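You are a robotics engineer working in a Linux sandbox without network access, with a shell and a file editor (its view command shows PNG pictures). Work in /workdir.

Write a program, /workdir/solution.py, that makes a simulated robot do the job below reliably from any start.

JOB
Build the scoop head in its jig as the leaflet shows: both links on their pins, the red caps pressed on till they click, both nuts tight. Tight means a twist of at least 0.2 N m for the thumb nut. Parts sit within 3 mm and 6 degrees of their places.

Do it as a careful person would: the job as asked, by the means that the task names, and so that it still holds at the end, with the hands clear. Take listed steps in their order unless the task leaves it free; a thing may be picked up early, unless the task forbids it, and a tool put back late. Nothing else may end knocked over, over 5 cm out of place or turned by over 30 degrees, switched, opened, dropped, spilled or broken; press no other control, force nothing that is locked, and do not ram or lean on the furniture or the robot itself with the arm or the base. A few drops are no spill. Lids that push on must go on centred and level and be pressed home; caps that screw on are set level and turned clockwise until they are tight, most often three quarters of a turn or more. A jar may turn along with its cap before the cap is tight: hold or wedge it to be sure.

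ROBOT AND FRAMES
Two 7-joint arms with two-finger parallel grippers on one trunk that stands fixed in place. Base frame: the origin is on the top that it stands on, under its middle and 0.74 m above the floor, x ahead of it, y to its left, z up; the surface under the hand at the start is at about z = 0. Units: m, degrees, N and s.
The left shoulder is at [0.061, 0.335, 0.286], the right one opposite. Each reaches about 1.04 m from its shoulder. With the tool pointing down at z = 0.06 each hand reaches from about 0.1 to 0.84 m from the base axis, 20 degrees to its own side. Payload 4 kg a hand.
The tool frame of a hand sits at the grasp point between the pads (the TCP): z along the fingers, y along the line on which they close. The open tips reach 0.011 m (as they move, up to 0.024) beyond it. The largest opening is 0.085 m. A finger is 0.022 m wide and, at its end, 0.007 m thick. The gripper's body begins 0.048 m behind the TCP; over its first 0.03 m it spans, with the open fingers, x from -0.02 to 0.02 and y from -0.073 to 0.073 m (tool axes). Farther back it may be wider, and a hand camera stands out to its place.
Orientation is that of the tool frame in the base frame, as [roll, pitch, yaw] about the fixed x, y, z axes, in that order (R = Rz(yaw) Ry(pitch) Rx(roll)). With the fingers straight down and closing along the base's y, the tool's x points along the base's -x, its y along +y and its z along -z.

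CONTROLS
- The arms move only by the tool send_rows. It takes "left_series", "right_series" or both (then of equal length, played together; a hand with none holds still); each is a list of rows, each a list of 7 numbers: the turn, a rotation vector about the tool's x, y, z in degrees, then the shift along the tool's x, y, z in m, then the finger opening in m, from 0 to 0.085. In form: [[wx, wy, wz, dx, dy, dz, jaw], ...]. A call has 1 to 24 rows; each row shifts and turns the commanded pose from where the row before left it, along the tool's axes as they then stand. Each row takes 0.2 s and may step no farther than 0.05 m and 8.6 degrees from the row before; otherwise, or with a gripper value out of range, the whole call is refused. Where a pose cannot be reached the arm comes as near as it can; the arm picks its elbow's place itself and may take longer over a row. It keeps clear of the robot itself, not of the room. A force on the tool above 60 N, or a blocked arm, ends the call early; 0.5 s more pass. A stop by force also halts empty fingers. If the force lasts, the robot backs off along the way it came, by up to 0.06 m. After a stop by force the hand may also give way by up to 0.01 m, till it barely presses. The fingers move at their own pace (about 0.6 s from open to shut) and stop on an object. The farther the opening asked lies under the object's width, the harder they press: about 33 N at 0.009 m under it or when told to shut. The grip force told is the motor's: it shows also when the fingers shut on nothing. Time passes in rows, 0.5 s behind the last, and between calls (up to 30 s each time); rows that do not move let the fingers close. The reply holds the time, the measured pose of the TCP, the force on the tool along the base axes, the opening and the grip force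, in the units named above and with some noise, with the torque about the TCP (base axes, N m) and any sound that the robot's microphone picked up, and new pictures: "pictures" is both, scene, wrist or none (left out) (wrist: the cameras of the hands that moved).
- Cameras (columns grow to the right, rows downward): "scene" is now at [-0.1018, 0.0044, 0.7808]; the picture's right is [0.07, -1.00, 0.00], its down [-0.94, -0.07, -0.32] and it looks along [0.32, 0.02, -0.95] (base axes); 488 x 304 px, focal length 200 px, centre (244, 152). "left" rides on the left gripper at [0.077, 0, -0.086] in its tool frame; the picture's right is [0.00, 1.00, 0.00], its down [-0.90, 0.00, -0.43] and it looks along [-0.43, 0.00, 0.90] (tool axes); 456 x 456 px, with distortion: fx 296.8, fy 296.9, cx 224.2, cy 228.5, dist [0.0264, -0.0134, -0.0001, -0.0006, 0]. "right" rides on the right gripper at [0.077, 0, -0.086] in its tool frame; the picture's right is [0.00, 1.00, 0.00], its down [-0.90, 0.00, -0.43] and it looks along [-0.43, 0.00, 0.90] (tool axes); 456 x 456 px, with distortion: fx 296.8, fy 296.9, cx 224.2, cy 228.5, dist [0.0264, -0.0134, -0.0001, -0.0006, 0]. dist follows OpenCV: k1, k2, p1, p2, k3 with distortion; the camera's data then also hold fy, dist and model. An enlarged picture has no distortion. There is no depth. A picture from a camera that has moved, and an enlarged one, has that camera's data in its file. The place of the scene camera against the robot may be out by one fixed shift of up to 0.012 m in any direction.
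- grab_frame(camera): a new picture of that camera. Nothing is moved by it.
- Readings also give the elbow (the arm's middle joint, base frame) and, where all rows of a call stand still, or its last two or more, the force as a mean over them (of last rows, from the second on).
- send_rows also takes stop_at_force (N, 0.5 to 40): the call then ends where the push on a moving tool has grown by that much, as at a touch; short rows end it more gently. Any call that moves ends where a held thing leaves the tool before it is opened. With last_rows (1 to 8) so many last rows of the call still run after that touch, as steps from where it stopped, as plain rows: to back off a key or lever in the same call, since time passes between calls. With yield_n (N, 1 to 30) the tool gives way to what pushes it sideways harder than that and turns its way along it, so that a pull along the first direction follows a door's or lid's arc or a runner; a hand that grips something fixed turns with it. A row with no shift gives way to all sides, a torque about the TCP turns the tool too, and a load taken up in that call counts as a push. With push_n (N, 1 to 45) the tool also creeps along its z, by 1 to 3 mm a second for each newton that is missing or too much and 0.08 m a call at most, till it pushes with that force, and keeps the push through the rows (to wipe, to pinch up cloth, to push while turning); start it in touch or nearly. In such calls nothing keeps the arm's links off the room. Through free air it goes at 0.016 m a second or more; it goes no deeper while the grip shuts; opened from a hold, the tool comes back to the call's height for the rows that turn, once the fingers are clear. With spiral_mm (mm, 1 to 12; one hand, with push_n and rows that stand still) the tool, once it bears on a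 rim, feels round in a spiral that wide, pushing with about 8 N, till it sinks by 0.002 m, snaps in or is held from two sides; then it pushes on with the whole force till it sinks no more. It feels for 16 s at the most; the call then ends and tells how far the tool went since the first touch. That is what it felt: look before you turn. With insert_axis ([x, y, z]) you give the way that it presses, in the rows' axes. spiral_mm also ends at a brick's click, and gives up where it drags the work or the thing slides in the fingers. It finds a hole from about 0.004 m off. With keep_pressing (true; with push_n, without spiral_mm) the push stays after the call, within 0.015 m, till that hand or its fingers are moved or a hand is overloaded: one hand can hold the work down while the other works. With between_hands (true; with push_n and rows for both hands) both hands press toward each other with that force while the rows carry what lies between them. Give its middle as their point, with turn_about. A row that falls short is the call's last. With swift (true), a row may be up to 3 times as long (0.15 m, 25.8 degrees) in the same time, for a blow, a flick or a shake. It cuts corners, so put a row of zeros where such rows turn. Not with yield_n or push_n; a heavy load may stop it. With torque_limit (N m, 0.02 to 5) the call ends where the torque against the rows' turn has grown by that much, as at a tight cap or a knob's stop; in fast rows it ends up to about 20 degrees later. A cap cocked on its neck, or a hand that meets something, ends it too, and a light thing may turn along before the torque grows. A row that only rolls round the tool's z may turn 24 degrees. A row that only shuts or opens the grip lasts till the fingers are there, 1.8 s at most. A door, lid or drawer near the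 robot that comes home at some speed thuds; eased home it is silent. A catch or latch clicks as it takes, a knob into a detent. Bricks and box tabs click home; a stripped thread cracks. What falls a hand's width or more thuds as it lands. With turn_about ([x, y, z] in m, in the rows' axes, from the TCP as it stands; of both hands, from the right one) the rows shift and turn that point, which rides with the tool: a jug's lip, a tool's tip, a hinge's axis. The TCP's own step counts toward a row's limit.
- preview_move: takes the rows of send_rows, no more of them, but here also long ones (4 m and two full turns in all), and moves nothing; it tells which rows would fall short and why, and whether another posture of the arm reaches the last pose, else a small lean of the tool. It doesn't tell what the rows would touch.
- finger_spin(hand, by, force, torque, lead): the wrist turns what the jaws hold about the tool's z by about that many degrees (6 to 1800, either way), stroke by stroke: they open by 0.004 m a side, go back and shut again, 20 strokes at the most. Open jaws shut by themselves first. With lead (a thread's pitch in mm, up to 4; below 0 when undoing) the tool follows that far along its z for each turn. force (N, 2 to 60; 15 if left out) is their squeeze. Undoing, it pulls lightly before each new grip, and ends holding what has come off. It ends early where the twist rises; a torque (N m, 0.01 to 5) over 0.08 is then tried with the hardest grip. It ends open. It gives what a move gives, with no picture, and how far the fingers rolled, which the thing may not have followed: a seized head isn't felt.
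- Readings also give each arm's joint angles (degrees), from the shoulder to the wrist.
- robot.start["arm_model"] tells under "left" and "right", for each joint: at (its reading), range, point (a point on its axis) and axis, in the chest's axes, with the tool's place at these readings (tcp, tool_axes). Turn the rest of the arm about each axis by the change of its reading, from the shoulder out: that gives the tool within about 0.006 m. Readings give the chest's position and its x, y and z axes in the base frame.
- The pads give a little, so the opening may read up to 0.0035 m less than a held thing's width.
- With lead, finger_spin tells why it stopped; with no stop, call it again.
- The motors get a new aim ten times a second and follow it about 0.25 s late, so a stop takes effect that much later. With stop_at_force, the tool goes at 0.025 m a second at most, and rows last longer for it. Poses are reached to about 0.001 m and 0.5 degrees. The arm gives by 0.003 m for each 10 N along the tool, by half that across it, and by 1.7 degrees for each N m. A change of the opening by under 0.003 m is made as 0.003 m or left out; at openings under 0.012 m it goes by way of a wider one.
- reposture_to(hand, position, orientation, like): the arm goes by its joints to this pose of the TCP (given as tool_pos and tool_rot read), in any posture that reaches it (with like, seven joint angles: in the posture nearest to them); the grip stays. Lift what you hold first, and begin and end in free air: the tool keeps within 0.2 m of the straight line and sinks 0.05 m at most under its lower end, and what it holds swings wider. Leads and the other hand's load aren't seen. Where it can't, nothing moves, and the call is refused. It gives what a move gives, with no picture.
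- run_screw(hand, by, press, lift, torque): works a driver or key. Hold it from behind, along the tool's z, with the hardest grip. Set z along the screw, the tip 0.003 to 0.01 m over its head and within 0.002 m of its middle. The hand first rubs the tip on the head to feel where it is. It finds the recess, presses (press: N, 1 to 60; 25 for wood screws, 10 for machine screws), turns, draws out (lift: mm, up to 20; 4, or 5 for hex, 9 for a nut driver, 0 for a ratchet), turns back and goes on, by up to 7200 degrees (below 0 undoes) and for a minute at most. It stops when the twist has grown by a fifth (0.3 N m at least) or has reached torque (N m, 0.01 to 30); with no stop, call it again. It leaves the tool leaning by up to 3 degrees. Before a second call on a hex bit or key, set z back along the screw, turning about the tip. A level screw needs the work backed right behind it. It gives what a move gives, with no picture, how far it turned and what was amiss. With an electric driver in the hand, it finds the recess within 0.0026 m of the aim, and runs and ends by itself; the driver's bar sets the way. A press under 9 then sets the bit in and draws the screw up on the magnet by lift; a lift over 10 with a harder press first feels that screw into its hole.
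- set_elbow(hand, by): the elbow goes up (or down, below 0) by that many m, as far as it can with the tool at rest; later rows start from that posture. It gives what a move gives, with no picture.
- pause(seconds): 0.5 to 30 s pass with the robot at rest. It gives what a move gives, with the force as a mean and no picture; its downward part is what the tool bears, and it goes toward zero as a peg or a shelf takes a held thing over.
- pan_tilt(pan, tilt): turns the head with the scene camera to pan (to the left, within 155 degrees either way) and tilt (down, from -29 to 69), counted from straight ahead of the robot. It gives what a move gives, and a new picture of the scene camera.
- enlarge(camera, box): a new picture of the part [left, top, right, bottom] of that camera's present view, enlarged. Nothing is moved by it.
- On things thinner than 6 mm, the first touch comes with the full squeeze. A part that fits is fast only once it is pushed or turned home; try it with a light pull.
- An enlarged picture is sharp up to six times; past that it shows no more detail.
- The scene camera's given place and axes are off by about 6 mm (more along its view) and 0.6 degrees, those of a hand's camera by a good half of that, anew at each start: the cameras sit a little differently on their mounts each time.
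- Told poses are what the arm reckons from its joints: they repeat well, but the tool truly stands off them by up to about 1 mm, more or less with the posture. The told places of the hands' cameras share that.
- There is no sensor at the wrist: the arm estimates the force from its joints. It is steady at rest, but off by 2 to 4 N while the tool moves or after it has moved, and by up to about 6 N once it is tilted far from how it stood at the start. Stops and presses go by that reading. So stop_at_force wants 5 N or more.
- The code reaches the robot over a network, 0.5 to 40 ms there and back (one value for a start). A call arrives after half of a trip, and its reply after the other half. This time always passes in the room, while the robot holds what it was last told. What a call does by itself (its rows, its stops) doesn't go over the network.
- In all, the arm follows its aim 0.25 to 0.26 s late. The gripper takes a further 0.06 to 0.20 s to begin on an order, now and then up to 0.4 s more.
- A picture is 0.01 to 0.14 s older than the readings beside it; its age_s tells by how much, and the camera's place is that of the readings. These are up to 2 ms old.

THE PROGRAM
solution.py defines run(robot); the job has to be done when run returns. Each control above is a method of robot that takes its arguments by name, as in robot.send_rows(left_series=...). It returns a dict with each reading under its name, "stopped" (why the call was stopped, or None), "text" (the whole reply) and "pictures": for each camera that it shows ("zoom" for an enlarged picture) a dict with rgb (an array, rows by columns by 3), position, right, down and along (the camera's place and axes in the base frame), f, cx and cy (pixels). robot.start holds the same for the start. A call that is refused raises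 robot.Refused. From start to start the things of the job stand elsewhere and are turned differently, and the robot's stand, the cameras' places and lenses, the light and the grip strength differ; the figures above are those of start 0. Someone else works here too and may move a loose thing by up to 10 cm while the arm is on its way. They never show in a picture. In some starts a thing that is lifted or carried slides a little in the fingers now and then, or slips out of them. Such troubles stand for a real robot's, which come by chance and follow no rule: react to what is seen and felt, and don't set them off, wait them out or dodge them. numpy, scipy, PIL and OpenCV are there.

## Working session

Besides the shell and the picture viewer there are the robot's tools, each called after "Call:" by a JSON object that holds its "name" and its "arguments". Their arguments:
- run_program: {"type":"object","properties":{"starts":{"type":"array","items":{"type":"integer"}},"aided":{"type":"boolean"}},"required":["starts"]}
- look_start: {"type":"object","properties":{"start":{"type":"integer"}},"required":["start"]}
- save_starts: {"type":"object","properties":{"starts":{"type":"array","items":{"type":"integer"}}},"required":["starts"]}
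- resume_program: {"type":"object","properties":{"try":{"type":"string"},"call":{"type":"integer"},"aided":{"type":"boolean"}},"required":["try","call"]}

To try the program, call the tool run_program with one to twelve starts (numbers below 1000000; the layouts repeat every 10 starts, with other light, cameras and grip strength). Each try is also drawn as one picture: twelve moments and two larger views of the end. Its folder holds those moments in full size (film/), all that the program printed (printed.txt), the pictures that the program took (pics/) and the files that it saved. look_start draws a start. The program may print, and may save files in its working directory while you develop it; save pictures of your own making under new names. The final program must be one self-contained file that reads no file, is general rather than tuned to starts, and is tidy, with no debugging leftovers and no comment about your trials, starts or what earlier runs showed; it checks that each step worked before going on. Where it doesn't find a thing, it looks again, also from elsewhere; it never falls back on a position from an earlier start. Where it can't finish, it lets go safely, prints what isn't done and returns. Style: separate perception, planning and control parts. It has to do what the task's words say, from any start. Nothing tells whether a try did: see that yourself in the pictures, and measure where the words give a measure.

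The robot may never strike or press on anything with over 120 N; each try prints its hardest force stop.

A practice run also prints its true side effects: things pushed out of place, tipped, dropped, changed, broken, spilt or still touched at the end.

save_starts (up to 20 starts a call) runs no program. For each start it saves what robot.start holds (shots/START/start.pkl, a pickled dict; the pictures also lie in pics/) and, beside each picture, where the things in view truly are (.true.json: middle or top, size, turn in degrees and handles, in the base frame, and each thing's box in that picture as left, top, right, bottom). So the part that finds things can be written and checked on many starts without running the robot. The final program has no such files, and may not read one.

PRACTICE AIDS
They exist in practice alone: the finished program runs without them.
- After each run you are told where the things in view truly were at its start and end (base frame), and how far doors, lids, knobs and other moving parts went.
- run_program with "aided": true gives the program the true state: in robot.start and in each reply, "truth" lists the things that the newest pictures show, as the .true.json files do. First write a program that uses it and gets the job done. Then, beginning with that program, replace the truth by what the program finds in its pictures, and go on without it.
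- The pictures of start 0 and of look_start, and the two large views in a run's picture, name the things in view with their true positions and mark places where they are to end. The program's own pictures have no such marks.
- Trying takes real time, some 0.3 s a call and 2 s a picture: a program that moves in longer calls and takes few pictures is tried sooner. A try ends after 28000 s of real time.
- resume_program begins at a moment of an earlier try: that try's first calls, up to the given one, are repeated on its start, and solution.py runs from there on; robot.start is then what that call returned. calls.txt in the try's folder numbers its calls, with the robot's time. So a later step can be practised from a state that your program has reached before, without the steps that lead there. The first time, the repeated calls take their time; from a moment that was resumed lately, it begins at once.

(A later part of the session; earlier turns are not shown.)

```bash
cd /workdir; cat src/30_perception.py | head -420
```

```text
# =============================================================================
# Perception
# =============================================================================

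TABLE_TINT = np.array([0.71, 0.87, 1.0], np.float32)


def table_colour(rgb):
    """The colour of the blue table top, which serves as the camera's white balance."""
    pixels = rgb[::4, ::4].reshape(-1, 3).astype(np.float32) + 1
    pixels = pixels[pixels[:, 2] > 0.6 * np.median(pixels[:, 2])]
    blueness = np.log(pixels[:, 2] / pixels[:, 0])
    return np.median(pixels[abs(blueness - np.percentile(blueness, 93)) < 0.1], axis=0)


def colour_flags(rgb, table):
    """For each pixel, the colours that it may be, as bits."""
    image = cv2.GaussianBlur(rgb.astype(np.float32), (0, 0), 0.7) * (TABLE_TINT / table)
    r, g, b = cv2.split(image + np.float32(0.01))
    most, least = np.maximum(np.maximum(r, g), b), np.minimum(np.minimum(r, g), b)
    bluish = (b > 1.19 * r) & (b < 1.85 * r) & (b > 1.03 * g) & (g > 1.05 * r)

    def spread(values):
        small = cv2.resize(values.astype(np.float32), (32, 32), interpolation=cv2.INTER_AREA)
        return cv2.resize(cv2.GaussianBlur(small, (0, 0), 2), rgb.shape[1::-1])

    sample = bluish & (b > 0.4)
    level = most * (spread(sample) + 0.02) / (spread(sample * b) + 0.02)
    warmth, hue = (r - b) / r, (g - b) / np.maximum(r - b, 1e-3)
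    neutral = most - least < 0.17 * most + 0.01
    blue, green = bluish & (level > 0.42), (g > 1.2 * np.maximum(r, b)) & (level > 0.15)
    lit = level > 0.13
    tests = {
        BLUE: blue, NOT_BLUE: ~blue, GREEN: green,
        NEUTRAL: neutral, PALE: neutral & (level > 0.75), WHITE: neutral & (level > 1.1),
        DARK: (level < 0.42) & (most - least < 0.13) | neutral & (level < 0.66),
        RED: lit & (g < 0.6 * r) & (warmth > 0.4) & (hue < 0.17),
        ORANGE: lit & (warmth > 0.5) & (hue >= 0.17) & (hue < 0.47),
        YELLOW: lit & (hue < 1.2) & (warmth > 0.36) & (hue > np.maximum(0.5, 0.86 - 0.45 * warmth)),
        WOOD: (level > 0.3) & (warmth > 0.22) & (warmth < 0.68) & (hue > 0.4) & (hue < 0.72),
    }
    flags = np.zeros(rgb.shape[:2], np.uint16)
    for flag, test in tests.items():
        flags |= test * np.uint16(flag)
    return flags


def without_lines(mask, width):
    """The mask, less all that is thinner than this many pixels."""
    brush = cv2.getStructuringElement(cv2.MORPH_ELLIPSE, (int(width) | 1,) * 2)
    return cv2.morphologyEx(mask.astype(np.uint8), cv2.MORPH_OPEN, brush)


class View:
    """A picture without distortion, the camera's pose and the robot's parts in front of it."""

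    def __init__(self, rgb, pose, focal, centre, table, robot_balls):
        self.rgb, self.pose, self.focal, self.centre = rgb, pose, focal, np.asarray(centre, float)
        self.table, self.size = table, np.array(rgb.shape[1::-1])
        self.robot_balls = robot_balls[carry(inv(pose), robot_balls[:, :3])[:, 2] > 0]
        self.robot_balls = self.robot_balls[np.linalg.norm(self.robot_balls[:, :3] - self.eye, axis=1)
                                            > self.robot_balls[:, 3] + 1]

    @property
    def eye(self):
        return self.pose[:3, 3]

    def project(self, points):
        seen = (points - self.eye) @ self.pose[:3, :3]
        return self.centre + self.focal * seen[..., :2] / np.maximum(seen[..., 2:], 1.0)

    def ground(self, pixels, z=0.0):
        """Where the rays through these pixels meet the level z."""
        rays = at_height((np.atleast_2d(pixels) - self.centre) / self.focal, 1) @ self.pose[:3, :3].T
        return self.eye + rays * (z - self.eye[2]) / np.minimum(rays[:, 2:], -1e-3)

    def scale(self, point):
        """Pixels for each millimetre at that point."""
        return self.focal / max(1.0, (point - self.eye) @ self.pose[:3, 2])

    def contains(self, pixels, border=0):
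        return ((pixels >= border) & (pixels <= self.size - 1 - border)).all(-1)

    @cached_property
    def flags(self):
        return self.colours.copy()

    @cached_property
    def colours(self):
        flags = colour_flags(self.rgb, self.table)
        ring = circle(0, 0, 1, 10)
        for *middle, radius in self.robot_balls:
            ray = middle - self.eye
            distance = np.linalg.norm(ray)
            if ray @ self.pose[:3, 2] > max(1.2 * radius, 0.3 * distance):
                across = np.linalg.svd(ray[None])[2][1:]
                self._block(flags, middle + ring @ across * radius / math.sqrt(1 - (radius / distance) ** 2))
        return flags

    def _block(self, flags, points):
        pixels = np.clip(self.project(points), -2e4, 2e4)
        cv2.fillConvexPoly(flags, cv2.convexHull(np.round(pixels).astype(np.int32)), BLOCKED)

    def blank_out(self, thing, margin):
        """Leaves a known thing out of the search for others."""
        outward = np.sign(thing.shape.corners - thing.shape.centre)
        points = carry(thing.pose, thing.shape.corners + margin * outward)
        points = points[(points - self.eye) @ self.pose[:3, 2] > 5]
        if len(points) > 2:
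            self._block(self.flags, points)

    def flags_at(self, points, flags=None):
        pixels = self.project(points)
        u, v = np.moveaxis(np.clip(np.round(pixels), 0, self.size - 1).astype(int), -1, 0)
        return np.where(self.contains(pixels), (self.flags if flags is None else flags)[v, u], BLOCKED)

    def blobs(self, paint, z, thinnest=0.0):
        """The middle, at height z, and the area of each patch of a colour."""
        mask = without_lines(self.flags & paint > 0, thinnest * self.scale(self.ground(self.size / 2)[0]))
        _, _, stats, middles = cv2.connectedComponentsWithStats(mask)
        big = np.flatnonzero(stats[1:, cv2.CC_STAT_AREA] >= 10) + 1
        return [(point, area / self.scale(point) ** 2) for point, area
                in zip(self.ground(middles[big], z), stats[big, cv2.CC_STAT_AREA])]


# ---- finding things by their colours ----------------------------------------

def colour_scores(view, shape, poses):
    """How well the shape's colours agree with the picture at each pose, from 0 to 1."""
    points = shape.marks @ poses[:, :3, :3].transpose(0, 2, 1) + poses[:, None, :3, 3]
    flags = view.flags_at(points)
    return np.where(flags == BLOCKED, 0.5, flags & shape.mark_paints > 0).mean(1)


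def search_colours(view, shape, anchor, span, rest=np.eye(4)):
    """The pose, resting like `rest` with the anchor near that point, whose colours agree best."""
    offset = carry(rest, shape.anchor)[:2]
    upright = lean_of(rest) < 1
    period = shape.symmetry if upright else 360
    step, turn_step = shape.grain, min(20.0, math.degrees(1.5 * shape.grain / shape.radius))

    def best_of(middle, reach, step, yaws):
        ticks = np.arange(-round(reach / step), round(reach / step) + 1) * step
        places = middle + np.array(list(itertools.product(ticks, ticks)))
        found = []
        for yaw in yaws:
            poses = np.tile(turn(2, yaw) @ shift(*-offset) @ rest, (len(places), 1, 1))
            poses[:, :2, 3] += places
            scores = colour_scores(view, shape, poses)
            place = places[scores >= scores.max() - 1e-9].mean(0)
            found.append((scores.max(), yaw, place))
        return max(found, key=lambda item: item[0])

    _, yaw, place = best_of(anchor[:2], span, step, np.arange(0, period or 1, turn_step))
    guesses = [yaw, yaw + 180] if period == 360 else [yaw]
    nudges = np.array([0, -1, 1, -2, 2, -3, 3] if period else [0]) * turn_step / 3
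    _, yaw, place = max((best_of(place, step * 4 / 3, step / 3, guess + nudges) for guess in guesses),
                        key=lambda item: item[0])
    return flat(*place, 0, yaw) @ shift(*-offset) @ rest


def colour_match(view, thing):
    """The share of a thing that is in view, and how surely that share shows it."""
    shape = thing.shape
    flags = view.flags_at(carry(thing.pose, shape.marks))
    seen = flags != BLOCKED
    if not seen.any():
        return 0.0, 0.0
    inside = (flags & shape.mark_paints > 0)[seen].mean()
    hull = cv2.convexHull(carry(thing.pose, shape.corners)[:, :2].astype(np.float32))[:, 0]
    outward = hull - hull.mean(0)
    outward *= (3 + shape.grain) / np.hypot(*outward.T)[:, None]
    around = at_height(hull + outward, thing.centre[2])
    around = np.r_[around, (around + np.roll(around, 1, 0)) / 2]
    flags = view.flags_at(around[~thing.solids.grown(2).hide(view.eye, around)])
    spill = (flags & CLUES[shape][0] > 0).mean() if len(flags) else 0.0
    return float(seen.mean()), float(inside - max(0.0, spill - 0.25))


# ---- measuring things by their edges ----------------------------------------

@dataclass
class Fit:
    pose: np.ndarray
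    information: np.ndarray     # what the pictures alone tell of a step in the thing's frame
    support: float              # the share of the expected edges that were found
    shown: float = 0.0          # the share of the edges that nothing hides


def firmness(*spreads):
    """The information matrix of a pose known to within these shifts and turns."""
    return np.diag(1.0 / np.square(spreads))


def seek_edges(view, pixels, normals, reach):
    """For each pixel the offset along its normal of the likeliest edge, and its contrast."""
    step = max(0.5, reach / 10)
    ticks = np.arange(-round(reach / step) - 2, round(reach / step) + 3) * step
    low = np.clip(pixels.min(0) - 2 * reach - 6, 0, view.size - 2).astype(int)
    high = np.clip(pixels.max(0) + 2 * reach + 6, 0, view.size).astype(int)
    image = np.sqrt(view.rgb[low[1]:high[1], low[0]:high[0]].astype(np.float32) + 8) * 16
    image = cv2.GaussianBlur(image, (0, 0), max(0.7, 0.9 * step))
    tangents = normals[:, ::-1] * (-1, 1)
    profiles = 0
    for aside in (-3 * step, 0, 3 * step):
        spots = ((pixels - low + aside * tangents)[:, None] + ticks[:, None] * normals[:, None]).astype(np.float32)
        profiles += cv2.remap(image, spots, None, cv2.INTER_CUBIC, borderMode=cv2.BORDER_REPLICATE) / 3
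    slopes = np.linalg.norm(profiles[:, 2:] - profiles[:, :-2], axis=2)
    before, here, after = slopes[:, :-2], slopes[:, 1:-1], slopes[:, 2:]
    merit = ((here >= before) & (here > after)) * here * np.exp(-0.5 * (ticks[2:-2] / (0.6 * reach)) ** 2)
    best = np.arange(len(pixels)), merit.argmax(1)
    bend = np.minimum(before[best] - 2 * here[best] + after[best], -1e-6)
    offsets = ticks[2:-2][best[1]] + step * np.clip(0.5 * (before[best] - after[best]) / bend, -1, 1)
    return offsets, here[best] * (merit[best] > 0)


def match_edges(view, shape, pose, reach, others):
    """Pairs the shape's visible edge samples with edges of the picture; None if too few are visible."""
    eye = carry(inv(pose), view.eye)
    edges = shape.edges_from(eye)
    edges = edges[~shape.solids.grown(-0.15).hide(eye, edges[:, :3])]
    points = carry(pose, edges[:, :3])
    pixels = view.project(points)
    scale = view.scale(carry(pose, shape.centre))
    along = (view.project(points + 0.1 * edges[:, 3:6] @ pose[:3, :3].T) - pixels) / 0.1
    length = np.hypot(*along.T)
    keep = view.contains(pixels, 4) & (length > 0.2 * scale)
    keep[keep] = ~(others.hide(view.eye, points[keep]) | balls_hide(view.robot_balls, view.eye, points[keep]))
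    if keep.sum() < 6:
        return None
    normals = along[keep][:, ::-1] * (-1, 1) / length[keep, None]
    window = max(1.5, reach * scale)
    offsets, contrast = seek_edges(view, pixels[keep], normals, window)
    weights = edges[keep, 6] * np.minimum(length[keep] / scale, 1)
    trust = np.clip((contrast - 2) / 8, 0, 1)
    return dict(view=view, points=edges[keep, :3], normals=normals, weights=weights, trust=trust, scale=scale,
                targets=pixels[keep] + offsets[:, None] * normals, window=window,
                shown=keep.sum() / (length > 0.2 * scale).sum())


def edge_errors(match, pose):
    """The pixel errors of matched edges, and how they change with a step in the thing's frame."""
    view, normals = match["view"], match["normals"]
    relative = inv(view.pose) @ pose
    seen = carry(relative, match["points"])
    flat_seen = seen[:, :2] / seen[:, 2:]
    errors = ((view.centre + view.focal * flat_seen - match["targets"]) * normals).sum(1)
    pull = (np.c_[normals, -(normals * flat_seen).sum(1)] * view.focal / seen[:, 2:]) @ relative[:3, :3]
    return errors, np.c_[pull, np.radians(np.cross(match["points"], pull))]


def fit_edges(views, shape, guess, prior, reach, others=Solids()):
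    """Refines a pose on the edges in some pictures. The guess may be off by `reach`."""
    pose, information, support = guess, np.zeros((6, 6)), 0.0
    others = others.grown(0.3)
    for window in (reach, reach / 2, max(reach / 4, 0.6), 0.6):
        matches = [match for view in views if (match := match_edges(view, shape, pose, window, others))]
        if not matches:
            return Fit(guess, np.zeros((6, 6)), 0.0)
        for _ in range(4):
            information, gradient, found, expected = np.zeros((6, 6)), np.zeros(6), 0.0, 0.0
            for match in matches:
                errors, slopes = edge_errors(match, pose)
                noise = math.hypot(0.4, shape.roughness * match["scale"])
                agreement = match["trust"] / (1 + (errors / max(noise, match["window"] / 4)) ** 2)
                weights = match["weights"] * agreement / noise ** 2 * min(1.0, 30 / match["weights"].sum())
                information += slopes.T @ (slopes * weights[:, None])
                gradient += slopes.T @ (errors * weights)
                found += match["weights"] @ ((abs(errors) < 2 * noise) & (match["trust"] > 0.15))
                expected += match["weights"].sum()
            pose = pose @ from_step(-np.linalg.solve(information + prior,
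                                                     gradient + prior @ to_step(inv(guess) @ pose)))
            support = found / expected
    return Fit(pose, information, support, sum(match["shown"] for match in matches) / len(views))


# ---- finding how a thing lies from its outline ------------------------------

def lookalikes(shape, things):
    """The things that have the shape's colour."""
    return [thing for thing in things if thing.shape.patch_paints[0] == shape.patch_paints[0]]


def outline_planes(view, shape, paint, middle, known):
    """The planes through the eye that touch the patch of a colour round a point, facing outward."""
    count, ray = 48, middle - view.eye
    spacing = (1.2 * shape.radius + 20) / count
    ticks = np.arange(-count, count + 1) * spacing
    across = np.linalg.svd(ray[None])[2][1:]
    rays = ray + np.stack(np.meshgrid(ticks, ticks, indexing="ij"), -1) @ across
    flags = view.flags_at(view.eye + rays, view.colours)
    shown, unknown = flags & paint > 0, flags == BLOCKED
    unknown[shown] = solids_of(lookalikes(shape, known)).grown(1).hide(view.eye, view.eye + 1.6 * rays[shown])
    mask = cv2.morphologyEx((shown & ~unknown).astype(np.uint8), cv2.MORPH_CLOSE, np.ones((3, 3)))
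    size = round(0.26 * shape.sizes[0] / spacing)
    mask = without_lines(mask, size)
    labels = cv2.connectedComponents(mask)[1]
    nearness = np.exp(-(ticks[:, None] ** 2 + ticks ** 2) / shape.radius ** 2)
    sizes = np.bincount(labels.ravel(), (nearness * mask).ravel())
    cells = np.argwhere((sizes > 0.2 * sizes.max())[labels])
    if len(cells) < 20:
        return np.empty((0, 4))
    ways = circle(0, 0, 1, 20)
    ends = tuple(cells[(cells @ ways.T).argmax(0)].T)
    cut = cv2.dilate(np.pad(unknown[1:-1, 1:-1], 1, constant_values=True).astype(np.uint8), np.ones((size + 4,) * 2))
    outward = ways @ across
    normals = outward - ray * ((outward * rays[ends]).sum(1) / (ray @ ray))[:, None]
    normals /= np.linalg.norm(normals, axis=1)[:, None]
    return np.c_[normals, -normals @ view.eye][cut[ends] == 0]


def fit_between(planes, shape, rotations, middle):
    """For each rotation, the pose that fits best between the planes and the table, and by how much it misses."""
    def reach(normals, corners):
        return ((normals @ rotations).astype(np.float32) @ (corners - shape.centre).T.astype(np.float32)).max(2)

    down = np.array([(0, 0, -1.0)] * 3)
    normals = np.r_[planes[:, :3], down]
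    gaps = -np.c_[planes @ (*middle, 1) + reach(planes[:, :3], shape.painted_corners),
                  reach(down, shape.corners) - middle[2]]
    weights, slack = np.ones_like(gaps), 0.03 * shape.radius + 0.5
    for _ in range(4):
        stiffness = np.einsum("nj,ja,jb->nab", weights, normals, normals, optimize=True) + 0.02 * np.eye(3)
        steps = np.linalg.solve(stiffness, ((weights * gaps) @ normals)[..., None])[..., 0]
        errors = (gaps - steps @ normals.T) / slack
        weights = 1 / (1 + errors ** 2)
        weights[errors[:, -1] < 0, -3:] = 5
    poses = np.tile(np.eye(4), (len(rotations), 1, 1))
    poses[:, :3, :3], poses[:, :3, 3] = rotations, middle + steps - rotations @ shape.centre
    return poses, np.log1p(errors[:, :-2] ** 2).mean(1)


def outline_guesses(views, shape, paint, middle, known):
    """Unlike poses in which the shape has about the outline that the views show round a point."""
    def best_of(rotations, count, nudges):
        misses = fit_between(planes, shape, rotations, middle)[1]
        for _ in range(count):
            best = rotations[misses.argmin()]
            misses[(rotations * best).sum(1)[:, 0 if shape.symmetry else 2:].min(1) > 0.92] = np.inf
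            for size in (5, 2):
                nearby = Rotation.from_rotvec(size * nudges, degrees=True).as_matrix() @ best
                poses, errors = fit_between(planes, shape, nearby, middle)
                best = nearby[errors.argmin()]
            yield poses[errors.argmin()]

    planes = np.concatenate([outline_planes(view, shape, paint, middle, known) for view in views])
    if len(planes) < 6:
        return
    angles = itertools.product(range(0, 360, 15), range(0, 91 if shape.reversible else 181, 15),
                               range(0, shape.symmetry or 1, 15))
    nudges = np.array(list(itertools.product((0, -1, 1), repeat=3)))
    yield from best_of(Rotation.from_euler("ZYZ", list(angles), degrees=True).as_matrix(), 16, nudges)
    for rest in shape.rests:
        yield from best_of(np.array([turn(2, yaw)[:3, :3] @ rest for yaw in range(0, 360, 10)]), 2, nudges[:3])


def colours_show(view, thing, others):
    """Whether a thing's colours, however it lies, show where it is not hidden."""
    points = carry(thing.pose, thing.shape.marks)
    flags = view.flags_at(points, view.colours)
    flags = flags[(flags != BLOCKED) & ~others.hide(view.eye, points)]
    return len(flags) > 0.3 * len(points) and (flags & np.bitwise_or.reduce(thing.shape.patch_paints) > 0).mean() > 0.55


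def is_gone(view, thing):
    """Whether a picture shows the bare table where a thing was, and round about."""
    points = carry(thing.pose, thing.shape.marks)[:, None] + at_height(np.r_[circle(0, 0, 7, 6), [(0, 0)]], 0)
    return (view.flags_at(points, view.colours) & BLUE > 0).mean() > 0.93


def fit_fallen(views, shape, middle, known, guesses=()):
    """Fits a part that may lie in any way at about that point.

    The support is less for a pose that is sunk into things or hidden by them.
    """
    def discounted(fit):
        corners = carry(fit.pose, shape.corners)
        sunk = -min(corners[:, 2].min(), others.distance(corners).min())
        return replace(fit, support=fit.support * min(1.0, fit.shown / 0.55) - 0.04 * max(0.0, sunk - 1))

    def best(count, poses, reach):
        poses = [pose @ shape.half_turns[0] if shape.reversible and lean_of(pose) > 90 else pose for pose in poses]
        fits = [discounted(fit_edges(views, shape.fallen, pose, prior, reach, others)) for pose in poses]
        return sorted(fits, key=lambda fit: -fit.support)[:count]

    def view_by_view(pose):
        """Judges a pose by each view alone, since the views may disagree by a little."""
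        fits = [fit_edges([view], shape.fallen, pose, firmness(*[0.5] * 6), 1.2, others) for view in views]
        support = np.average([fit.support for fit in fits], weights=[fit.shown + 0.01 for fit in fits])
        return discounted(Fit(pose, fits[0].information, support, np.mean([fit.shown for fit in fits])))

    others = solids_of(known).grown(-1)
    prior, wide = firmness(3, 3, 3, 8, 8, 8 if shape.symmetry else 0.1), 2 + shape.radius / 15
    fits = best(6, [pose for paint in shape.patch_paints
                    for pose in outline_guesses(views, shape, paint, middle, known)], wide) + best(2, guesses, wide)
    fits += best(3, [fit.pose @ half for fit in fits[:2] + fits[6:] for half in shape.half_turns], wide)
    return max((view_by_view(fit.pose) for fit in best(5, [fit.pose for fit in fits], 1.5)),
               key=lambda fit: fit.support, default=Fit(shift(*middle), np.zeros((6, 6)), 0.0))


# ---- the table and what stands on it ----------------------------------------

@dataclass
class Table:
    pose: np.ndarray
    half: np.ndarray

    def inset(self, points):
        """How far inside the edge of the top the points are."""
        return (self.half - abs(carry(inv(self.pose), points)[..., :2])).min(-1)

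    def grid(self, spacing):
        xs, ys = (np.arange(spacing / 2 - half, half, spacing) for half in self.half)
        return carry(self.pose, at_height(np.array(list(itertools.product(xs, ys))), 0))


def find_table(view):
    mask = cv2.morphologyEx((view.flags & BLUE > 0).astype(np.uint8), cv2.MORPH_OPEN, np.ones((9, 9)))
    outlines = cv2.findContours(mask, cv2.RETR_EXTERNAL, cv2.CHAIN_APPROX_SIMPLE)[0]
    largest = max(map(cv2.contourArea, outlines))
```

```bash
cd /workdir; cat src/30_perception.py | tail -n +421
```

```text
    pixels = np.concatenate([line[:, 0] for line in outlines if cv2.contourArea(line) > 0.04 * largest])
    hull = cv2.approxPolyDP(cv2.convexHull(pixels), 4, True)[:, 0]
    corners = view.ground(hull)[:, :2]
    sides = np.roll(corners, -1, 0) - corners
    weights = (sides ** 2).sum(1) * view.contains((hull + np.roll(hull, -1, 0)) / 2, 10)
    angles = np.degrees(np.arctan2(sides[:, 1], sides[:, 0]))
    offsets = wrap(4 * (angles - angles[:, None])) / 4
    votes = weights * (abs(offsets) < 3)
    best = votes.sum(1).argmax()
    axes = turn(2, angles[best] + np.average(offsets[best], weights=votes[best]))
    low, high = (pick(corners @ axes[:2, :2], axis=0) for pick in (np.min, np.max))
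    return Table(axes @ shift(*(low + high) / 2), (high - low) / 2)


def find_leaflet(view, table):
    places = table.grid(20)
    places = places[table.inset(places) > 70]
    best_score, best = 0.0, None
    for yaw in range(0, 360, 4):
        poses = np.tile(turn(2, yaw), (len(places), 1, 1))
        poses[:, :3, 3] = places
        feet = places[:, None] + carry(poses[0], LEAFLET.corners * (1, 1, 0)) - places[0]
        facing = (view.eye - places) @ poses[0, :3, 1] < 0
        poses = poses[(table.inset(feet).min(1) > -40) & facing]
        if len(poses):
            scores = colour_scores(view, LEAFLET, poses)
            if scores.max() > best_score:
                best_score, best = scores.max(), poses[scores.argmax()]
    if best_score < 0.7:
        return None
    return Thing(LEAFLET, fit_edges([view], LEAFLET, best, firmness(20, 20, 3, 0.3, 0.3, 4), 20).pose)


# The colour that gives each kind of thing away, and the range of its patch's area.
CLUES = {JIG: (WOOD, 1500, 30000), BOARD: (WOOD, 4000, 30000), COVER: (GREEN, 1200, 12000),
         JAWS[1]: (YELLOW, 200, 1100), JAWS[-1]: (YELLOW, 200, 1100), SLIDER: (PALE, 700, 7000),
         LINK: (ORANGE, 120, 2200), CAP: (RED, 50, 500), BUSH: (YELLOW, 25, 400), NUT: (DARK, 250, 1500)}


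def either_way(shape, pose):
    """The cover's outline does not tell which way round it lies."""
    return [pose, pose @ shape.half_turns[2]] if shape is COVER else [pose]


def best_fit(views, shape, guesses, prior, reach, others=Solids()):
    return max((fit_edges(views, shape, guess, prior, reach, others) for guess in guesses),
               key=lambda fit: fit.support)


def resting_level(view, shape, point):
    """How high a part lies, going by the colours round it: the table, a board or the cover."""
    flags = view.flags_at(point + at_height(circle(0, 0, min(shape.radius + 4, 24), 24), 0))
    if (flags & (WOOD | GREEN) > 0).sum() <= 0.6 * (flags & BLUE > 0).sum():
        return 0.0
    return 15.0 if shape is LINK else 8.0


def identify(view, shape, point, rest):
    """The thing that lies like `rest` where the picture shows that point, and how sure that is; or None."""
    point = view.ground(view.project(point), carry(rest, shape.anchor)[2])[0]
    pose = search_colours(view, shape, point, 0.4 * shape.radius, rest)
    share, sureness = colour_match(view, Thing(shape, pose))
    if share < 0.3 or sureness < 0.6:
        return None
    prior = firmness(5, 5, 1.5, 0.5, 0.5, 3 if shape.symmetry else 0.1)
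    fit = best_fit([view], shape, either_way(shape, pose), prior, shape.grain)
    share, sureness = colour_match(view, Thing(shape, fit.pose))
    least_share, least_support = (0.45, 0.56) if shape in (NUT, SLIDER) else (0.3, 0.35)
    if share < least_share or sureness < 0.7 or fit.support < least_support:
        return None
    return Thing(shape, fit.pose), sureness + fit.support + 0.2 * share


def find_things(view, shapes, table):
    """The things of these kinds that a picture shows, with how sure each is."""
    found = []
    for shape in shapes:
        paint, least, most = CLUES[shape]
        for point, area in view.blobs(paint, shape.anchor[2]):
            if least < area < most and table.inset(point) > -20:
                level = 0.0 if shape in (JIG, BOARD, COVER) else resting_level(view, shape, point)
                finding = identify(view, shape, point, shift(z=level))
                if not finding and not shape.symmetry:
                    finding = identify(view, shape, point, raised(tipped(shape, turn(1, 90)), level))
                found += [finding] if finding else []
    kept = []
    for thing, sureness in sorted(found, key=lambda item: -item[1] - item[0].shape.radius / 400):
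        if not any(overlap(thing, other) for other, _ in kept):
            kept.append((thing, sureness))
    return kept


def alike(a, b):
    """Whether two findings are the same thing."""
    return a.shape is b.shape and math.dist(a.centre, b.centre) < 14 + a.shape.radius / 2


def overlap(a, b):
    """Whether two findings claim the same place. Small parts may lie on flat ones."""
    small, large = sorted((a, b), key=lambda thing: thing.shape.radius)
    if large.shape in (BOARD, COVER) and small.shape is not large.shape:
        return False
    return large.solids.distance([small.centre])[0] < 3


class Scene:
    """What is known of the table: the loose things on it and the parts already in the jig."""

    def __init__(self, view):
        self.table = find_table(view)
        self.leaflet = find_leaflet(view, self.table)
        self.jig = None
        self.loose = []
        self.decoys = []        # what looked like a part from afar, but is none
        self.fitted = {}        # by step, with poses in the jig's frame
        self.astray = set()     # the kinds of which a part may lie anywhere and in any way
        self.misses = []        # the grasps that were tried in vain since a part was last taken
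        self.cells = self.table.grid(20)
        self.seen, self.bare = np.zeros((2, len(self.cells)), bool)

    def assembly(self):
        if self.jig is None:
            return []
        return [self.jig] + [Thing(part.shape, self.jig.pose @ part.pose) for part in self.fitted.values()]

    def backdrop(self):
        return [self.leaflet] if self.leaflet else []

    def of_kind(self, shape):
        return [thing for thing in self.loose if thing.shape is shape]

    def lacking(self, shape):
        """How many parts of this kind are not in the jig yet."""
        return PARTS_LIST[shape] - sum(part.shape is shape for part in self.fitted.values())

    def knows(self, shape):
        """Whether the search for this kind is over; if a part went astray, all have to be accounted for."""
        if shape in self.astray:
            return sum(part.sure for part in self.of_kind(shape)) >= self.lacking(shape)
        return bool(self.jig if shape is JIG else self.of_kind(shape))

    def lose(self, part):
        """Notes that a part has fallen from there."""
        self.astray.add(part.shape)
        self.seen &= np.hypot(*(self.cells - part.centre)[:, :2].T) > 350

    def spots(self):
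        """For each cell, a point just above whatever is known to stand there."""
        solids, spots = solids_of(self.assembly() + self.loose), self.cells + (0, 0, 8)
        for _ in range(12):
            spots[solids.distance(spots) < 4, 2] += 8
        return spots

    def nearest(self, shape, point, within):
        near = [thing for thing in self.of_kind(shape) if math.dist(thing.centre, point) < within]
        return min(near, key=lambda thing: math.dist(thing.centre, point), default=None)

    def correct(self, offset):
        """Shifts all that is known, once it is clear how far off the head camera is."""
        for thing in filter(None, [self.table, self.leaflet, *self.loose, *self.decoys]):
            thing.pose = shift(*offset) @ thing.pose
        self.cells += offset

    def riders(self, part):
        """The loose parts that lie on this one."""
        return [thing for thing in self.loose if part.shape.symmetry and not thing.shape.symmetry
                and part.solids.distance([(*thing.centre[:2], part.centre[2])])[0] < 4]

    def on_jig(self, part):
        return self.jig.solids.distance([(*part.centre[:2], 5)])[0] < 0

    def update(self, view):
        """Replaces what was known of the part of the table that the picture shows."""
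        for thing in self.backdrop():
            view.blank_out(thing, 10)
        if self.jig is None:
            self.jig = next((jig for jig, _ in find_things(view, [JIG], self.table)), None)
        kept = [thing for thing in self.loose if thing.sure and not is_gone(view, thing)]
        for thing in self.assembly() + kept:
            view.blank_out(thing, 3)
        wanted = [BOARD, *filter(self.lacking, PARTS_LIST)]
        found = [thing for thing, _ in find_things(view, wanted, self.table)
                 if not any(alike(thing, other) for other in self.decoys + kept)
                 and not any(overlap(thing, other) for other in kept)]
        screens = solids_of(thing for thing in found if thing.shape.height > 20).grown(-1)

        def still_believed(old):
            if old.sure or old.shape not in wanted or any(alike(new, old) or overlap(new, old) for new in found):
                return old in kept
            points = np.r_[carry(old.pose, old.shape.marks), old.centre + at_height(circle(0, 0, 22, 12), 0)]
            return ((view.flags_at(points) == BLOCKED) | screens.hide(view.eye, points)).mean() > 0.05

        self.loose = [thing for thing in self.loose if still_believed(thing)] + found
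        flags = view.flags_at(self.cells[:, None] + at_height(np.r_[circle(0, 0, 9, 8), [(0, 0)]], 0))
        shown = (flags != BLOCKED).all(1) & ~screens.hide(view.eye, self.cells)
        self.bare[shown] = (flags[shown] & BLUE > 0).all(1)
        self.seen |= shown & (view.flags_at(self.cells[:, None] + at_height(circle(0, 0, 22, 6), 10)) != BLOCKED).all(1)

    def surroundings(self, part):
        """What is known to stand about a part."""
        return self.assembly() + [thing for thing in self.loose if thing is not part and thing.shape is not BOARD
                                  and not alike(thing, part) and (thing.sure or not overlap(thing, part))]

    def no_smaller(self, shape):
        """The loose things of other kinds that are large enough to be mistaken for this one."""
        return [thing for thing in self.loose if thing.shape is not shape and thing.shape.radius > shape.radius - 1]

    def suspects(self, view, shape):
        """What may be a fallen part of this kind, on the table or on the jig; the likeliest first."""
        known = self.assembly() + [thing for thing in self.loose if thing.sure or thing in self.no_smaller(shape)]
        view.flags = view.colours.copy()
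        for thing in lookalikes(shape, known) + self.backdrop():
            view.blank_out(thing, 1.5)
        (thickness, width, length), ground, found = shape.sizes, solids_of(known), []
        for paint in shape.patch_paints[:2]:
            for point, area in view.blobs(paint, thickness / 2, thickness / 4):
                ray = np.linspace(view.ground(view.project(point), SAFE_LEVEL)[0], point, 50)
                point = ray[np.argmax(np.r_[ground.distance(ray[1:] - (0, 0, 2)) < 0, True])]
                if (0.2 * thickness < area / length < 1.8 * width and self.table.inset(point) > 0
                        and not any(alike(Thing(shape, shift(*point - shape.centre)), other)
                                    for other in self.decoys + [thing for _, thing in found])):
                    fit = fit_fallen([view], shape, point, known)
                    found.append((fit.support, Thing(shape, fit.pose)))
        return [thing for support, thing in sorted(found, key=lambda item: -item[0]) if support > 0.55]

    def sight_jig(self, view, guesses):
        """Fits the jig in a picture from a camera that may sit some way off its place."""
        guesses = guesses + [search_colours(view, JIG, carry(self.jig.pose, JIG.anchor), 40)]
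        guesses += [self.jig.pose @ shift(x) for x in (0, -12, 12)]
        return best_fit([view], JIG, guesses, firmness(8, 8, 8, 1, 1, 3), 8, solids_of(self.assembly()[1:]))

    def measure_loose(self, views, part, least):
        """Refits a loose part in some close views. Returns whether that share of its edges shows."""
        fit = fit_loose(views, part, solids_of(self.surroundings(part)).grown(-1))
        if fit.support > least:
            part.pose = fit.pose
            self.loose = [thing for thing in self.loose if thing is not part] + [part]
        return fit.support > least

    def measure_fallen(self, views, part, guess):
        """Refits what may be a part, however it lies. Returns how well it fits; 0 if it is something else."""
        known = self.surroundings(part)
        fit, others = fit_fallen(views, part.shape, part.centre, known, [part.pose, guess]), solids_of(known).grown(-1)
        part.pose = fit.pose
        rivals = [thing for thing in self.no_smaller(part.shape) if overlap(thing, part)]
        if any(fit_loose(views, rival, Solids()).support > max(0.8, fit.support - 0.1) for rival in rivals):
            return 0.0
        return fit.support * (1 if any(colours_show(view, part, others) for view in views) else 0.6)

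    def settled(self, part):
        """Whether this finding has been examined already."""
        return (any(alike(part, decoy) for decoy in self.decoys)
                or any(thing.sure and math.dist(thing.centre, part.centre) < 0.8 * thing.shape.radius
                       for thing in self.of_kind(part.shape)))

    def confirm(self, part):
        part.sure = True
        if lean_of(part.pose) < (2 if part.shape.symmetry else 8):
            part.pose = flat(*part.centre, yaw_of(part.pose)) @ shift(*-part.shape.centre)
        self.loose = [thing for thing in self.loose if not overlap(thing, part)
                      and thing is not part and (thing.sure or not alike(thing, part))] + [part]

    def dismiss(self, part):
        self.loose = [thing for thing in self.loose if thing is not part]
        self.decoys.append(part)

    def measure_jig(self, views, others=Solids()):
        """Refits the jig. Returns whether it was found about where it was."""
        others += solids_of(self.assembly()[1:] + [thing for thing in self.loose if thing.shape.height > 30])
        fit = fit_edges(views, JIG, self.jig.pose, firmness(1.5, 1.5, 0.35, 0.05, 0.05, 0.3), 2.5, others)
        if fit.support > 0.4:
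            self.jig.pose = fit.pose
        return fit.support > 0.4

    def measure_fitted(self, views, part, guess, prior, others=Solids()):
        """Fits a part in the jig; the guess and the result are in the jig's frame."""
        others += solids_of([self.jig] + [Thing(other.shape, self.jig.pose @ other.pose)
                                          for other in self.fitted.values() if other is not part]).grown(-0.5)
        fit = fit_edges(views, part.shape, self.jig.pose @ guess, prior, 3, others)
        return replace(fit, pose=inv(self.jig.pose) @ fit.pose)

    def measure_linkage(self, views, others=Solids()):
        """Refits the parts that can still move in the jig: the jaws turn and the slider slides."""
        for part in self.fitted.values():
            if part.shape in JAWS.values():
                fit = self.measure_fitted(views, part, part.pose, firmness(0.1, 0.1, 0.1, 0.03, 0.03, 1.5), others)
                part.pose = fit.pose if fit.support > 0.5 else part.pose
            elif part.shape is SLIDER:
                fits = [self.measure_fitted(views, part, shift(SLIDER_X - lag, 0, BLOCK_TOP),
                                            firmness(2, 0.3, 0.1, 0.03, 0.03, 0.3), others) for lag in range(-1, 12, 3)]
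                part.pose = max((fit for fit in fits if fit.support > 0.65 and fit.shown > 0.18), default=part,
                                key=lambda fit: fit.support - 0.008 * apart(fit.pose, part.pose)).pose


def fit_loose(views, part, others):
    """Fits a part that lies as it is known to, or else flat on the table or on something low."""
    shape, view = part.shape, views[0]
    spin = 3 if shape.symmetry else 0.1
    if part.sure:
        tilt, axes = 2 if part.toppled else 0.1, block_diag(part.pose[:3, :3], np.eye(3))
        prior = axes.T @ firmness(2, 2, 0.8, tilt, tilt, spin) @ axes
        return fit_edges(views, shape.fallen, part.pose, prior, 3, others)

    def in_line(pose):
        """The pose, moved until the first view shows it where it shows the part."""
        centre = carry(pose, shape.centre)
        return shift(*view.ground(view.project(part.centre), centre[2])[0] - centre) @ pose

    guesses = [in_line(pose) for level in (0, 8, 15)[:2 + (shape is LINK)]
               for pose in either_way(shape, flat(z=level, yaw=yaw_of(part.pose)))]
    return best_fit(views, shape, guesses, firmness(3, 3, 0.8, 0.05, 0.05, spin), 3, others)


def fit_held(view, held, tool):
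    """Fits a part in the fingers; they fix it along their closing line, but it may have slid between them."""
    def merit(fit):
        slide = math.dist(carry(fit.pose, shape.centre), carry(believed, shape.centre))
        return fit.support - 0.01 * slide - 0.005 * angle_between(fit.pose, believed)

    shape, believed = held.shape if lean_of(held.pose) > 110 else held.shape.fallen, tool @ held.pose
    swing = 3 if held.shape in JAWS.values() else 0.5 if shape.symmetry else 0.1
    axes = block_diag(held.pose[:3, :3], held.pose[:3, :3])
    firm = axes.T @ firmness(1.5, 0.5, 0.8, 0.3, 0.7, swing) @ axes
    slack = axes.T @ firmness(3, 0.5, 2, 0.3, 4, 2 * swing) @ axes
    fits = [fit_edges([view], shape, believed, firm, reach) for reach in (2, 5)]
    if max(fit.support for fit in fits) < 0.8:
        slides = itertools.product((-4.5, 0, 4.5), (-3, 0, 4), (-8, 0, 8))
        guesses = [tool @ shift(x, 0, z + 20) @ turn(1, tilt) @ shift(z=-20) @ held.pose for x, z, tilt in slides]
        rough = shape if shape.symmetry else held.shape.fallen
        slid = max((fit_edges([view], rough, guess, slack, 3) for guess in guesses), key=merit)
        fits.append(fit_edges([view], shape, slid.pose, firm, 1.5))
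    return max(fits, key=merit)


def calibrate(mount, sightings):
    """Finds how the camera sits on the hand, and where the jig is; None if the sightings disagree.

    Each sighting is the tool's pose and a fit of the jig that was made with the old mount.
    """
    def errors(x):
        jig = jig_pose @ from_step(x[6:])
        steps = [x[:6] / (3, 3, 3, 0.4, 0.4, 0.4), [jig[2, 3] / 0.5, jig[2, 0] / 0.002, jig[2, 1] / 0.002]]
        steps += [whiten @ to_step(inv(jig) @ tool @ mount @ from_step(x[:6]) @ seen) for tool, seen, whiten in terms]
        return np.concatenate(steps)

    jig_pose = sightings[0][1].pose
    wobble = np.linalg.inv(firmness(0.2, 0.2, 0.2, 0.05, 0.05, 0.05))
    terms = [(tool, inv(tool @ mount) @ fit.pose,
              np.linalg.cholesky(np.linalg.inv(np.linalg.inv(fit.information) + wobble)).T)
             for tool, fit in sightings]
    x = least_squares(errors, np.zeros(12), loss="soft_l1", f_scale=2.0).x
    mount, jig_pose = mount @ from_step(x[:6]), jig_pose @ from_step(x[6:])
    misses = [np.linalg.norm((inv(jig_pose) @ tool @ mount @ seen)[:3, 3]) for tool, seen, _ in terms]
    return (mount, jig_pose) if np.median(misses) < 1.5 else None
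```

```bash
cd /workdir; sed -n 1,330p src/70_job.py
```

```text
# =============================================================================
# The job
# =============================================================================

@dataclass
class Step:
    """One part of the leaflet's order. Poses and heights are in the jig's frame."""
    name: str
    shape: Shape
    seat: object                # gives the part's pose from the parts fitted so far
    entry: float                # the top of what it goes over
    finish: object              # what brings it home and lets go, once it is over its pins
    short: tuple = (0, 0, 0)    # where it is lowered to, counted from its seat
    rests: bool = True          # whether it bears on something there


TIGHT, TIGHTENING = 0.3, 0.4    # N m, with a margin for the wrist's reckoning
FEELING_PATH = np.r_[[(0, 1.3), (0, 0), (0, -1.4), (1.3, 0), (-1.3, 0)], circle(0, 0, 2.5, 6)[:, ::-1],
                     circle(0, 0, 3.6, 8)[:, ::-1]]


def jaw_pin(fitted, side):
    return carry(fitted[JAWS[side].name].pose, (JAW_PIN[0], side * JAW_PIN[1], 0))[:2]


def slider_lag(fitted):
    """How far the slider stands behind its place."""
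    return SLIDER_X - fitted["slider"].pose[0, 3] if "slider" in fitted else 0.0


def out_of_reach(fitted):
    """Whether the slider, which no link holds yet, stands too far back for one."""
    return slider_lag(fitted) > 1 and all(part.shape is not LINK for part in fitted.values())


def link_seat(fitted, side):
    """Between the slider's pin and the jaw's; it meets the jaw's first, and so stays within that one's play."""
    front, back = jaw_pin(fitted, side), carry(fitted["slider"].pose, (0, side * SLIDER_PIN_Y, 0))[:2]
    along = (front - back) / math.dist(front, back)
    half = np.clip(math.dist(front, back), LINK_SPAN - 1.2, LINK_SPAN + 1.2) / 2
    return flat(*front - along * half, LINK_LEVEL, math.degrees(math.atan2(along[1], along[0])))


def leaflet_steps():
    sides, studs = {"left": 1, "right": -1}.items(), dict(zip(("front", "back"), STUD_XS)).items()
    pin_top = PLATE_TOP + JAW_PIN_TOP
    return [
        Step("left jaw", JAWS[1], lambda _: flat(0, PIVOT_Y, PLATE_TOP, 0.6), PIVOT_TOP, Job.let_go),
        Step("right jaw", JAWS[-1], lambda _: flat(0, -PIVOT_Y, PLATE_TOP, -0.6), PIVOT_TOP, Job.press_down,
             (0, 0, 7.5), rests=False),
        *(Step(f"{name} bush", BUSH, lambda _, x=x: shift(x, 0, BLOCK_TOP), STUD_TOP, Job.let_go)
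          for name, x in studs),
        Step("slider", SLIDER, lambda fitted: shift(SLIDER_X - slider_lag(fitted), 0, BLOCK_TOP), STUD_TOP,
             Job.push_forward, (-4, 0, 0)),
        *(Step(f"{name} link", LINK, lambda fitted, s=side: link_seat(fitted, s), pin_top, Job.let_go)
          for name, side in sides),
        *(Step(f"{name} cap", CAP, lambda fitted, s=side: shift(*jaw_pin(fitted, s), CAP_LEVEL), pin_top,
               Job.snap_on, (0, 0, 1)) for name, side in sides),
        Step("cover", COVER, lambda _: shift(z=COVER_LEVEL), STUD_TOP, Job.let_go),
        *(Step(f"{name} nut", NUT, lambda _, x=x: shift(x, 0, NUT_LEVEL), STUD_TOP, Job.screw_down, (0, 0, 5.2))
          for name, x in studs)]


class Worker:
    """Moves the hands about the table, looks for things and carries them."""

    def __init__(self, robot):
        self.rig = Rig(robot)
        view = self.rig.overview()
        self.scene = Scene(view)
        self.scene.update(view)
        self.margin = WIDE_MARGIN

    # ---- getting about ----

    def room(self, hand, leave_out=(), as_if_alone=False):
        other = self.rig.other(hand)
        return Room(hand.model, self.scene, other.model.column if as_if_alone else other.body, self.margin, leave_out)

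    def route(self, hand, goal, as_if_alone=False, thorough=True):
        room = self.room(hand, as_if_alone=as_if_alone)
        return find_route(room, hand.tool, goal, hand.envelope, bool(hand.held), thorough)

    def go_over(self, hand, pose, also=np.empty((0, 4))):
        """Takes a hand through the air to a pose, or as near above it as is safe.

        The other arm makes way if it has to, also for the way down and for a line of sight, given as balls.
        """
        other, goal = self.rig.other(hand), lifted(pose, hand.envelope)
        if hand.model.posture(pose) is None or hand.model.posture(goal) is None:
            raise Trouble(f"the {hand.name} arm does not reach that far")
        outline = bulk(hand.envelope)
        needed = np.r_[hand.model.body(pose, outline), hand.model.body(goal, outline), also]
        in_the_way = ball_gap(needed, other.body[len(other.model.column):]) < 10
        hand.tidy_posture(self.room(hand))
        route = None if in_the_way else self.route(hand, goal, thorough=False)
        if route is None and (route := self.route(hand, goal, as_if_alone=True)) is not None:
            sweep = np.concatenate([needed] + [hand.model.body(stop, outline) for leg in route for stop in leg[::-2]])
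            if not self.make_way(other, sweep):
                route = self.route(hand, goal) if not in_the_way or self.make_way(other, needed) else None
        if route is None:
            raise Trouble(f"no way was found for the {hand.name} arm")
        hand.fly(route, self.room(hand))

    def make_way(self, hand, sweep):
        """Takes an arm out of the way of some balls. Returns whether it could."""
        hand.tidy_posture(self.room(hand))
        poses = waiting_poses(self.room(hand), hand.tool, hand.envelope, sweep,
                              (self.scene.jig or self.scene.table).pose)
        for thorough, pose in itertools.product((False, True), poses[:5]):
            route = self.route(hand, pose, thorough=thorough)
            if route is not None:
                hand.fly(route, self.room(hand))
                hand.waiting = True
                return True
        return False

    # ---- looking ----

    def look(self, hand, thing, attitude, distance=225.0, screens=Solids(), earlier=()):
        """A wide view of a thing from about that attitude, past some screens and unlike the earlier views."""
        points = carry(thing.pose, thing.shape.marks[::5])
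        candidates = look_attitudes(attitude, points, screens, [thing.centre - view.eye for view in earlier])
        for as_if_alone, choice in ((False, candidates[:10]), (True, candidates), (False, candidates[10:])):
            room = self.room(hand, as_if_alone=as_if_alone)
            for pose in itertools.islice(viewpoints(room, hand.mount, hand.outline, points, distance, choice), 3):
                with suppress(Trouble):
                    self.go_over(hand, pose, beads((pose @ hand.mount)[:3, 3], thing.centre, 20))
                    return hand.picture()
        raise Trouble(f"the {hand.name} hand found no place from which to see the {thing.shape.name}")

    def calibrate(self, hand):
        """Learns how the hand's camera sits, from several views of the jig."""
        if hand.calibrated:
            return
        scene, sightings = self.scene, []
        points = carry(scene.jig.pose, at_height(rectangle(-130, 70, -40, 40), 20))
        poses = list(viewpoints(self.room(hand, as_if_alone=True), hand.mount, hand_balls(WIDEST_OPENING), points, 270,
                                attitudes(30, (0, 20, 35)), 10))
        hand.opening = WIDEST_OPENING
        for pose in sorted(spread_out(poses, 4), key=lambda pose: hand.model.to_polar(pose)[5]):
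            with suppress(Trouble):
                self.go_over(hand, pose, beads((pose @ hand.mount)[:3, 3], scene.jig.centre, 40))
                fit = scene.sight_jig(hand.picture(), [fit.pose for _, fit in sightings[-1:]])
                if fit.support > 0.6:
                    sightings.append((hand.tool.copy(), fit))
        result = calibrate(hand.mount, sightings) if len(sightings) > 1 else None
        if result is None:
            scene.jig = scene.jig if sightings else None
            raise Trouble(f"the {hand.name} camera did not find the jig")
        before = scene.jig.centre
        hand.mount, scene.jig.pose = result
        hand.calibrated = True
        if not self.rig.head_offset.any():
            self.rig.head_offset = (scene.jig.centre - before) * (1, 1, 0)
            scene.correct(self.rig.head_offset)

    def examine(self, hand, part):
        """Finds out from three sides whether this is a part, and how it lies. Returns the views."""
        scene, views, guess = self.scene, [], part.pose
        for _ in range(5):
            scene.update(self.look(hand, part, hand.tool, screens=solids_of(scene.assembly()), earlier=views))
            views = views[-2:] + [hand.picture(part.centre, part.shape.radius + 25)]
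            support = scene.measure_fallen(views, part, guess)
            if support < 0.45:
                break
            if len(views) == 3 and support > 0.7:
                scene.confirm(part)
                return views
        scene.dismiss(part)
        raise Trouble(f"the {part.shape.name} is not where it seemed to be")

    def survey(self, view, shape):
        """Takes in a view. If a part of this kind is astray, examines whatever may be it."""
        scene = self.scene
        scene.update(view)
        if shape not in scene.astray:
            return
        for part in [part for part in scene.of_kind(shape) if not part.sure] + scene.suspects(view, shape):
            for hand in sorted(self.rig.hands, key=lambda hand: math.dist(hand.model.shoulder, part.centre)):
                if not scene.knows(shape) and not scene.settled(part):
                    with suppress(Trouble):
                        self.calibrate(hand)
                        self.examine(hand, part)
            if not part.sure and not scene.knows(shape) and not scene.settled(part):
                scene.dismiss(part)

    def look_over(self, shape):
        """Looks at the parts of the table that do not count as seen, until this kind is found."""
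        scene = self.scene
        bare_ground = scene.backdrop() + scene.assembly()[:shape not in scene.astray]
        scene.seen |= solids_of(bare_ground).distance(scene.cells + (0, 0, 5)) < 10
        while not scene.knows(shape) and not scene.seen.all():
            cells = np.flatnonzero(~scene.seen)
            spots = scene.spots()[cells]
            options = [(hand, *search_view(self.room(hand, as_if_alone=True), hand.mount, hand.outline, spots))
                       for hand in self.rig.hands]
            hand, pose, seen = max(options, key=lambda option: option[2].sum())
            if seen.sum() < 3:
                break
            scene.seen[cells[seen]] = True
            with suppress(Trouble):
                self.go_over(hand, pose, beads((pose @ hand.mount)[:3, 3], spots[seen].mean(0), 50))
                self.survey(hand.picture(), shape)

    def search(self, shape):
        """Finds things of this kind: where none has looked yet, where the table is not bare, and at last anywhere."""
        scene = self.scene
        while self.rig.dropped:
            scene.lose(self.rig.dropped.pop())
        for attempt in range(4):
            if scene.knows(shape):
                break
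            if attempt > 1:
                scene.decoys.clear()
                scene.astray |= {shape} - {JIG}
            if attempt or shape in scene.astray:
                self.survey(self.rig.overview(), shape)
            if attempt:
                scene.seen &= scene.bare & (attempt < 3)
            self.look_over(shape)
        if not (scene.jig if shape is JIG else scene.of_kind(shape)):
            raise GiveUp(f"the {shape.name} is nowhere to be seen")

    def look_at_part(self, hand, plan):
        """Finds the plan's part again from close by. Returns it, and the views that show how it lies."""
        scene, part = self.scene, plan.part
        for _ in range(3):
            scene.update(self.look(hand, part, plan.grasp))
            before, part = part, scene.nearest(part.shape, part.centre, 150) or part
            if math.dist(part.centre, before.centre) < 50:
                break
        if part.sure or part.shape not in scene.astray:
            views = [hand.picture(part.centre, part.shape.radius + 14)]
            if scene.measure_loose(views, part, 0.85 if part.sure else 0.8):
                return part, views
        return part, self.examine(hand, part)

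    def look_at_load(self, hand):
        """Measures how the part lies in the fingers. Returns the view, and whether it showed the part."""
        held = hand.held
        view = hand.picture(hand.load.centre, held.shape.radius + 14)
        fit = fit_held(view, held, hand.tool)
        shown = fit.support > 0.66
        if shown:
            held.pose = inv(hand.tool) @ fit.pose
        return view, shown

    # ---- choosing ----

    def plans(self, parts, seat, favourite):
        """Hands with plans to get one of these parts to the seat, then to better places; the best first."""
        hands, shape = self.rig.hands, parts[0].shape
        hand_of = {hand.model: hand for hand in hands}

        def effort(plan):
            hand = hand_of[plan.arm]
            spins = [hand.model.to_polar(pose)[5] for pose in (hand.tool, plan.grasp, plan.delivery)]
            return (abs(np.diff(spins)).sum() / 20 + apart(plan.grasp, shift(*hand.model.shoulder)) / 60
                    + 8 * hand.waiting + 8 * (not hand.calibrated) - 30 * (hand is favourite) - plan.merit)

        rooms = {part: [self.room(hand, [part], True) for hand in hands] for part in parts}
        if seat is None:
            handy = [list(holds(shape, [shape.grip], [0]))] * len(hands)
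        else:
            ways = [seatings(self.room(hand, parts, True), shape, self.scene.jig.pose @ seat) for hand in hands]
            handy = [sorted((hold for hold, _ in way), key=lambda hold: hold.cost) for way in ways]
            direct = [plan for part in parts for room, way in zip(rooms[part], ways)
                      for plan in direct_plans(room, part, way)]
            for plan in sorted(direct, key=effort)[:4]:
                yield hand_of[plan.arm], plan
        for part in sorted(parts, key=lambda part: part.toppled):
            for plan in sorted(staging_plans(rooms[part], self.scene, part, handy), key=effort):
                yield hand_of[plan.arm], plan

    def choose(self, groups, seat, favourite=None):
        """The best plan that can be carried out for the first group of parts that has one.

        The margins are narrowed only if there is none. Parts that cannot be taken at all are sought afresh.
        """
        for parts, self.margin in itertools.product(filter(None, groups), (WIDE_MARGIN, NARROW_MARGIN)):
            for hand, plan in itertools.islice(self.plans(parts, seat, favourite), 16):
                if can_carry(self.room(hand, [plan.part], True), plan):
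                    return hand, plan
        for part in itertools.chain(*groups):
            if part.sure:
                self.scene.dismiss(part)
            self.scene.astray.add(part.shape)
        raise Trouble(f"no way was found to take the {part.shape.name}")

    # ---- handling ----

    def close_on(self, hand, plan, views):
        """From just above the part, looks at it once more, goes down and grips it."""
        scene, part, planned = self.scene, plan.part, plan.grasp
        view, least = hand.picture(part.centre, part.shape.radius + 12), 0.5 if part.sure else 0.6
        if not (scene.measure_loose([view], part, least) and scene.measure_loose([view] + views, part, least)
                and much_alike(plan.grasp, planned)):
            raise Trouble(f"the {part.shape.name} does not lie as it did")
        hand.align(plan.hover)
        if hand.lower(hand.tool[2, 3] - plan.grasp[2, 3], 8):
            raise Trouble(f"the fingers met something at the {part.shape.name}")
        hand.take(part.shape, plan.hold, plan.grasp)
        scene.loose.remove(part)

    def pick(self, hand, plan, views):
        grasp, hover, hand.opening = plan.grasp, plan.hover, plan.opening
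        way_in = way_up(self.room(hand, [plan.part], True), hover, hand_balls(plan.opening))
        beside = way_in[0] if way_in else hover
        self.scene.misses.append(grasp)
        self.go_over(hand, beside, hand.model.body(grasp, bulk(hand.envelope)))
        hand.via([beside, hover], 20)
        try:
            self.close_on(hand, plan, views)
        except Trouble:
            hand.via([hover, beside], 6)
            raise
        self.scene.misses.clear()
        hand.line(raised(hand.tool, 8), 4)
        hand.via(way_up(self.room(hand), hand.tool, hand.outline) or [], 15)
        hand.rise()
        hand.check_load()

    def hand_over(self, giver, plan):
        """Passes the held part to the other hand in the air, which can then put it down the right way up."""
        taker, shape = self.rig.other(giver), plan.part.shape
        self.go_over(giver, plan.delivery)
        self.look_at_load(giver)
        grasp, taker.opening = giver.load.pose @ plan.onward.pose, plan.onward.width + HANDOVER_PLAY
        route = self.route(taker, grasp @ STAND_OFF)
```

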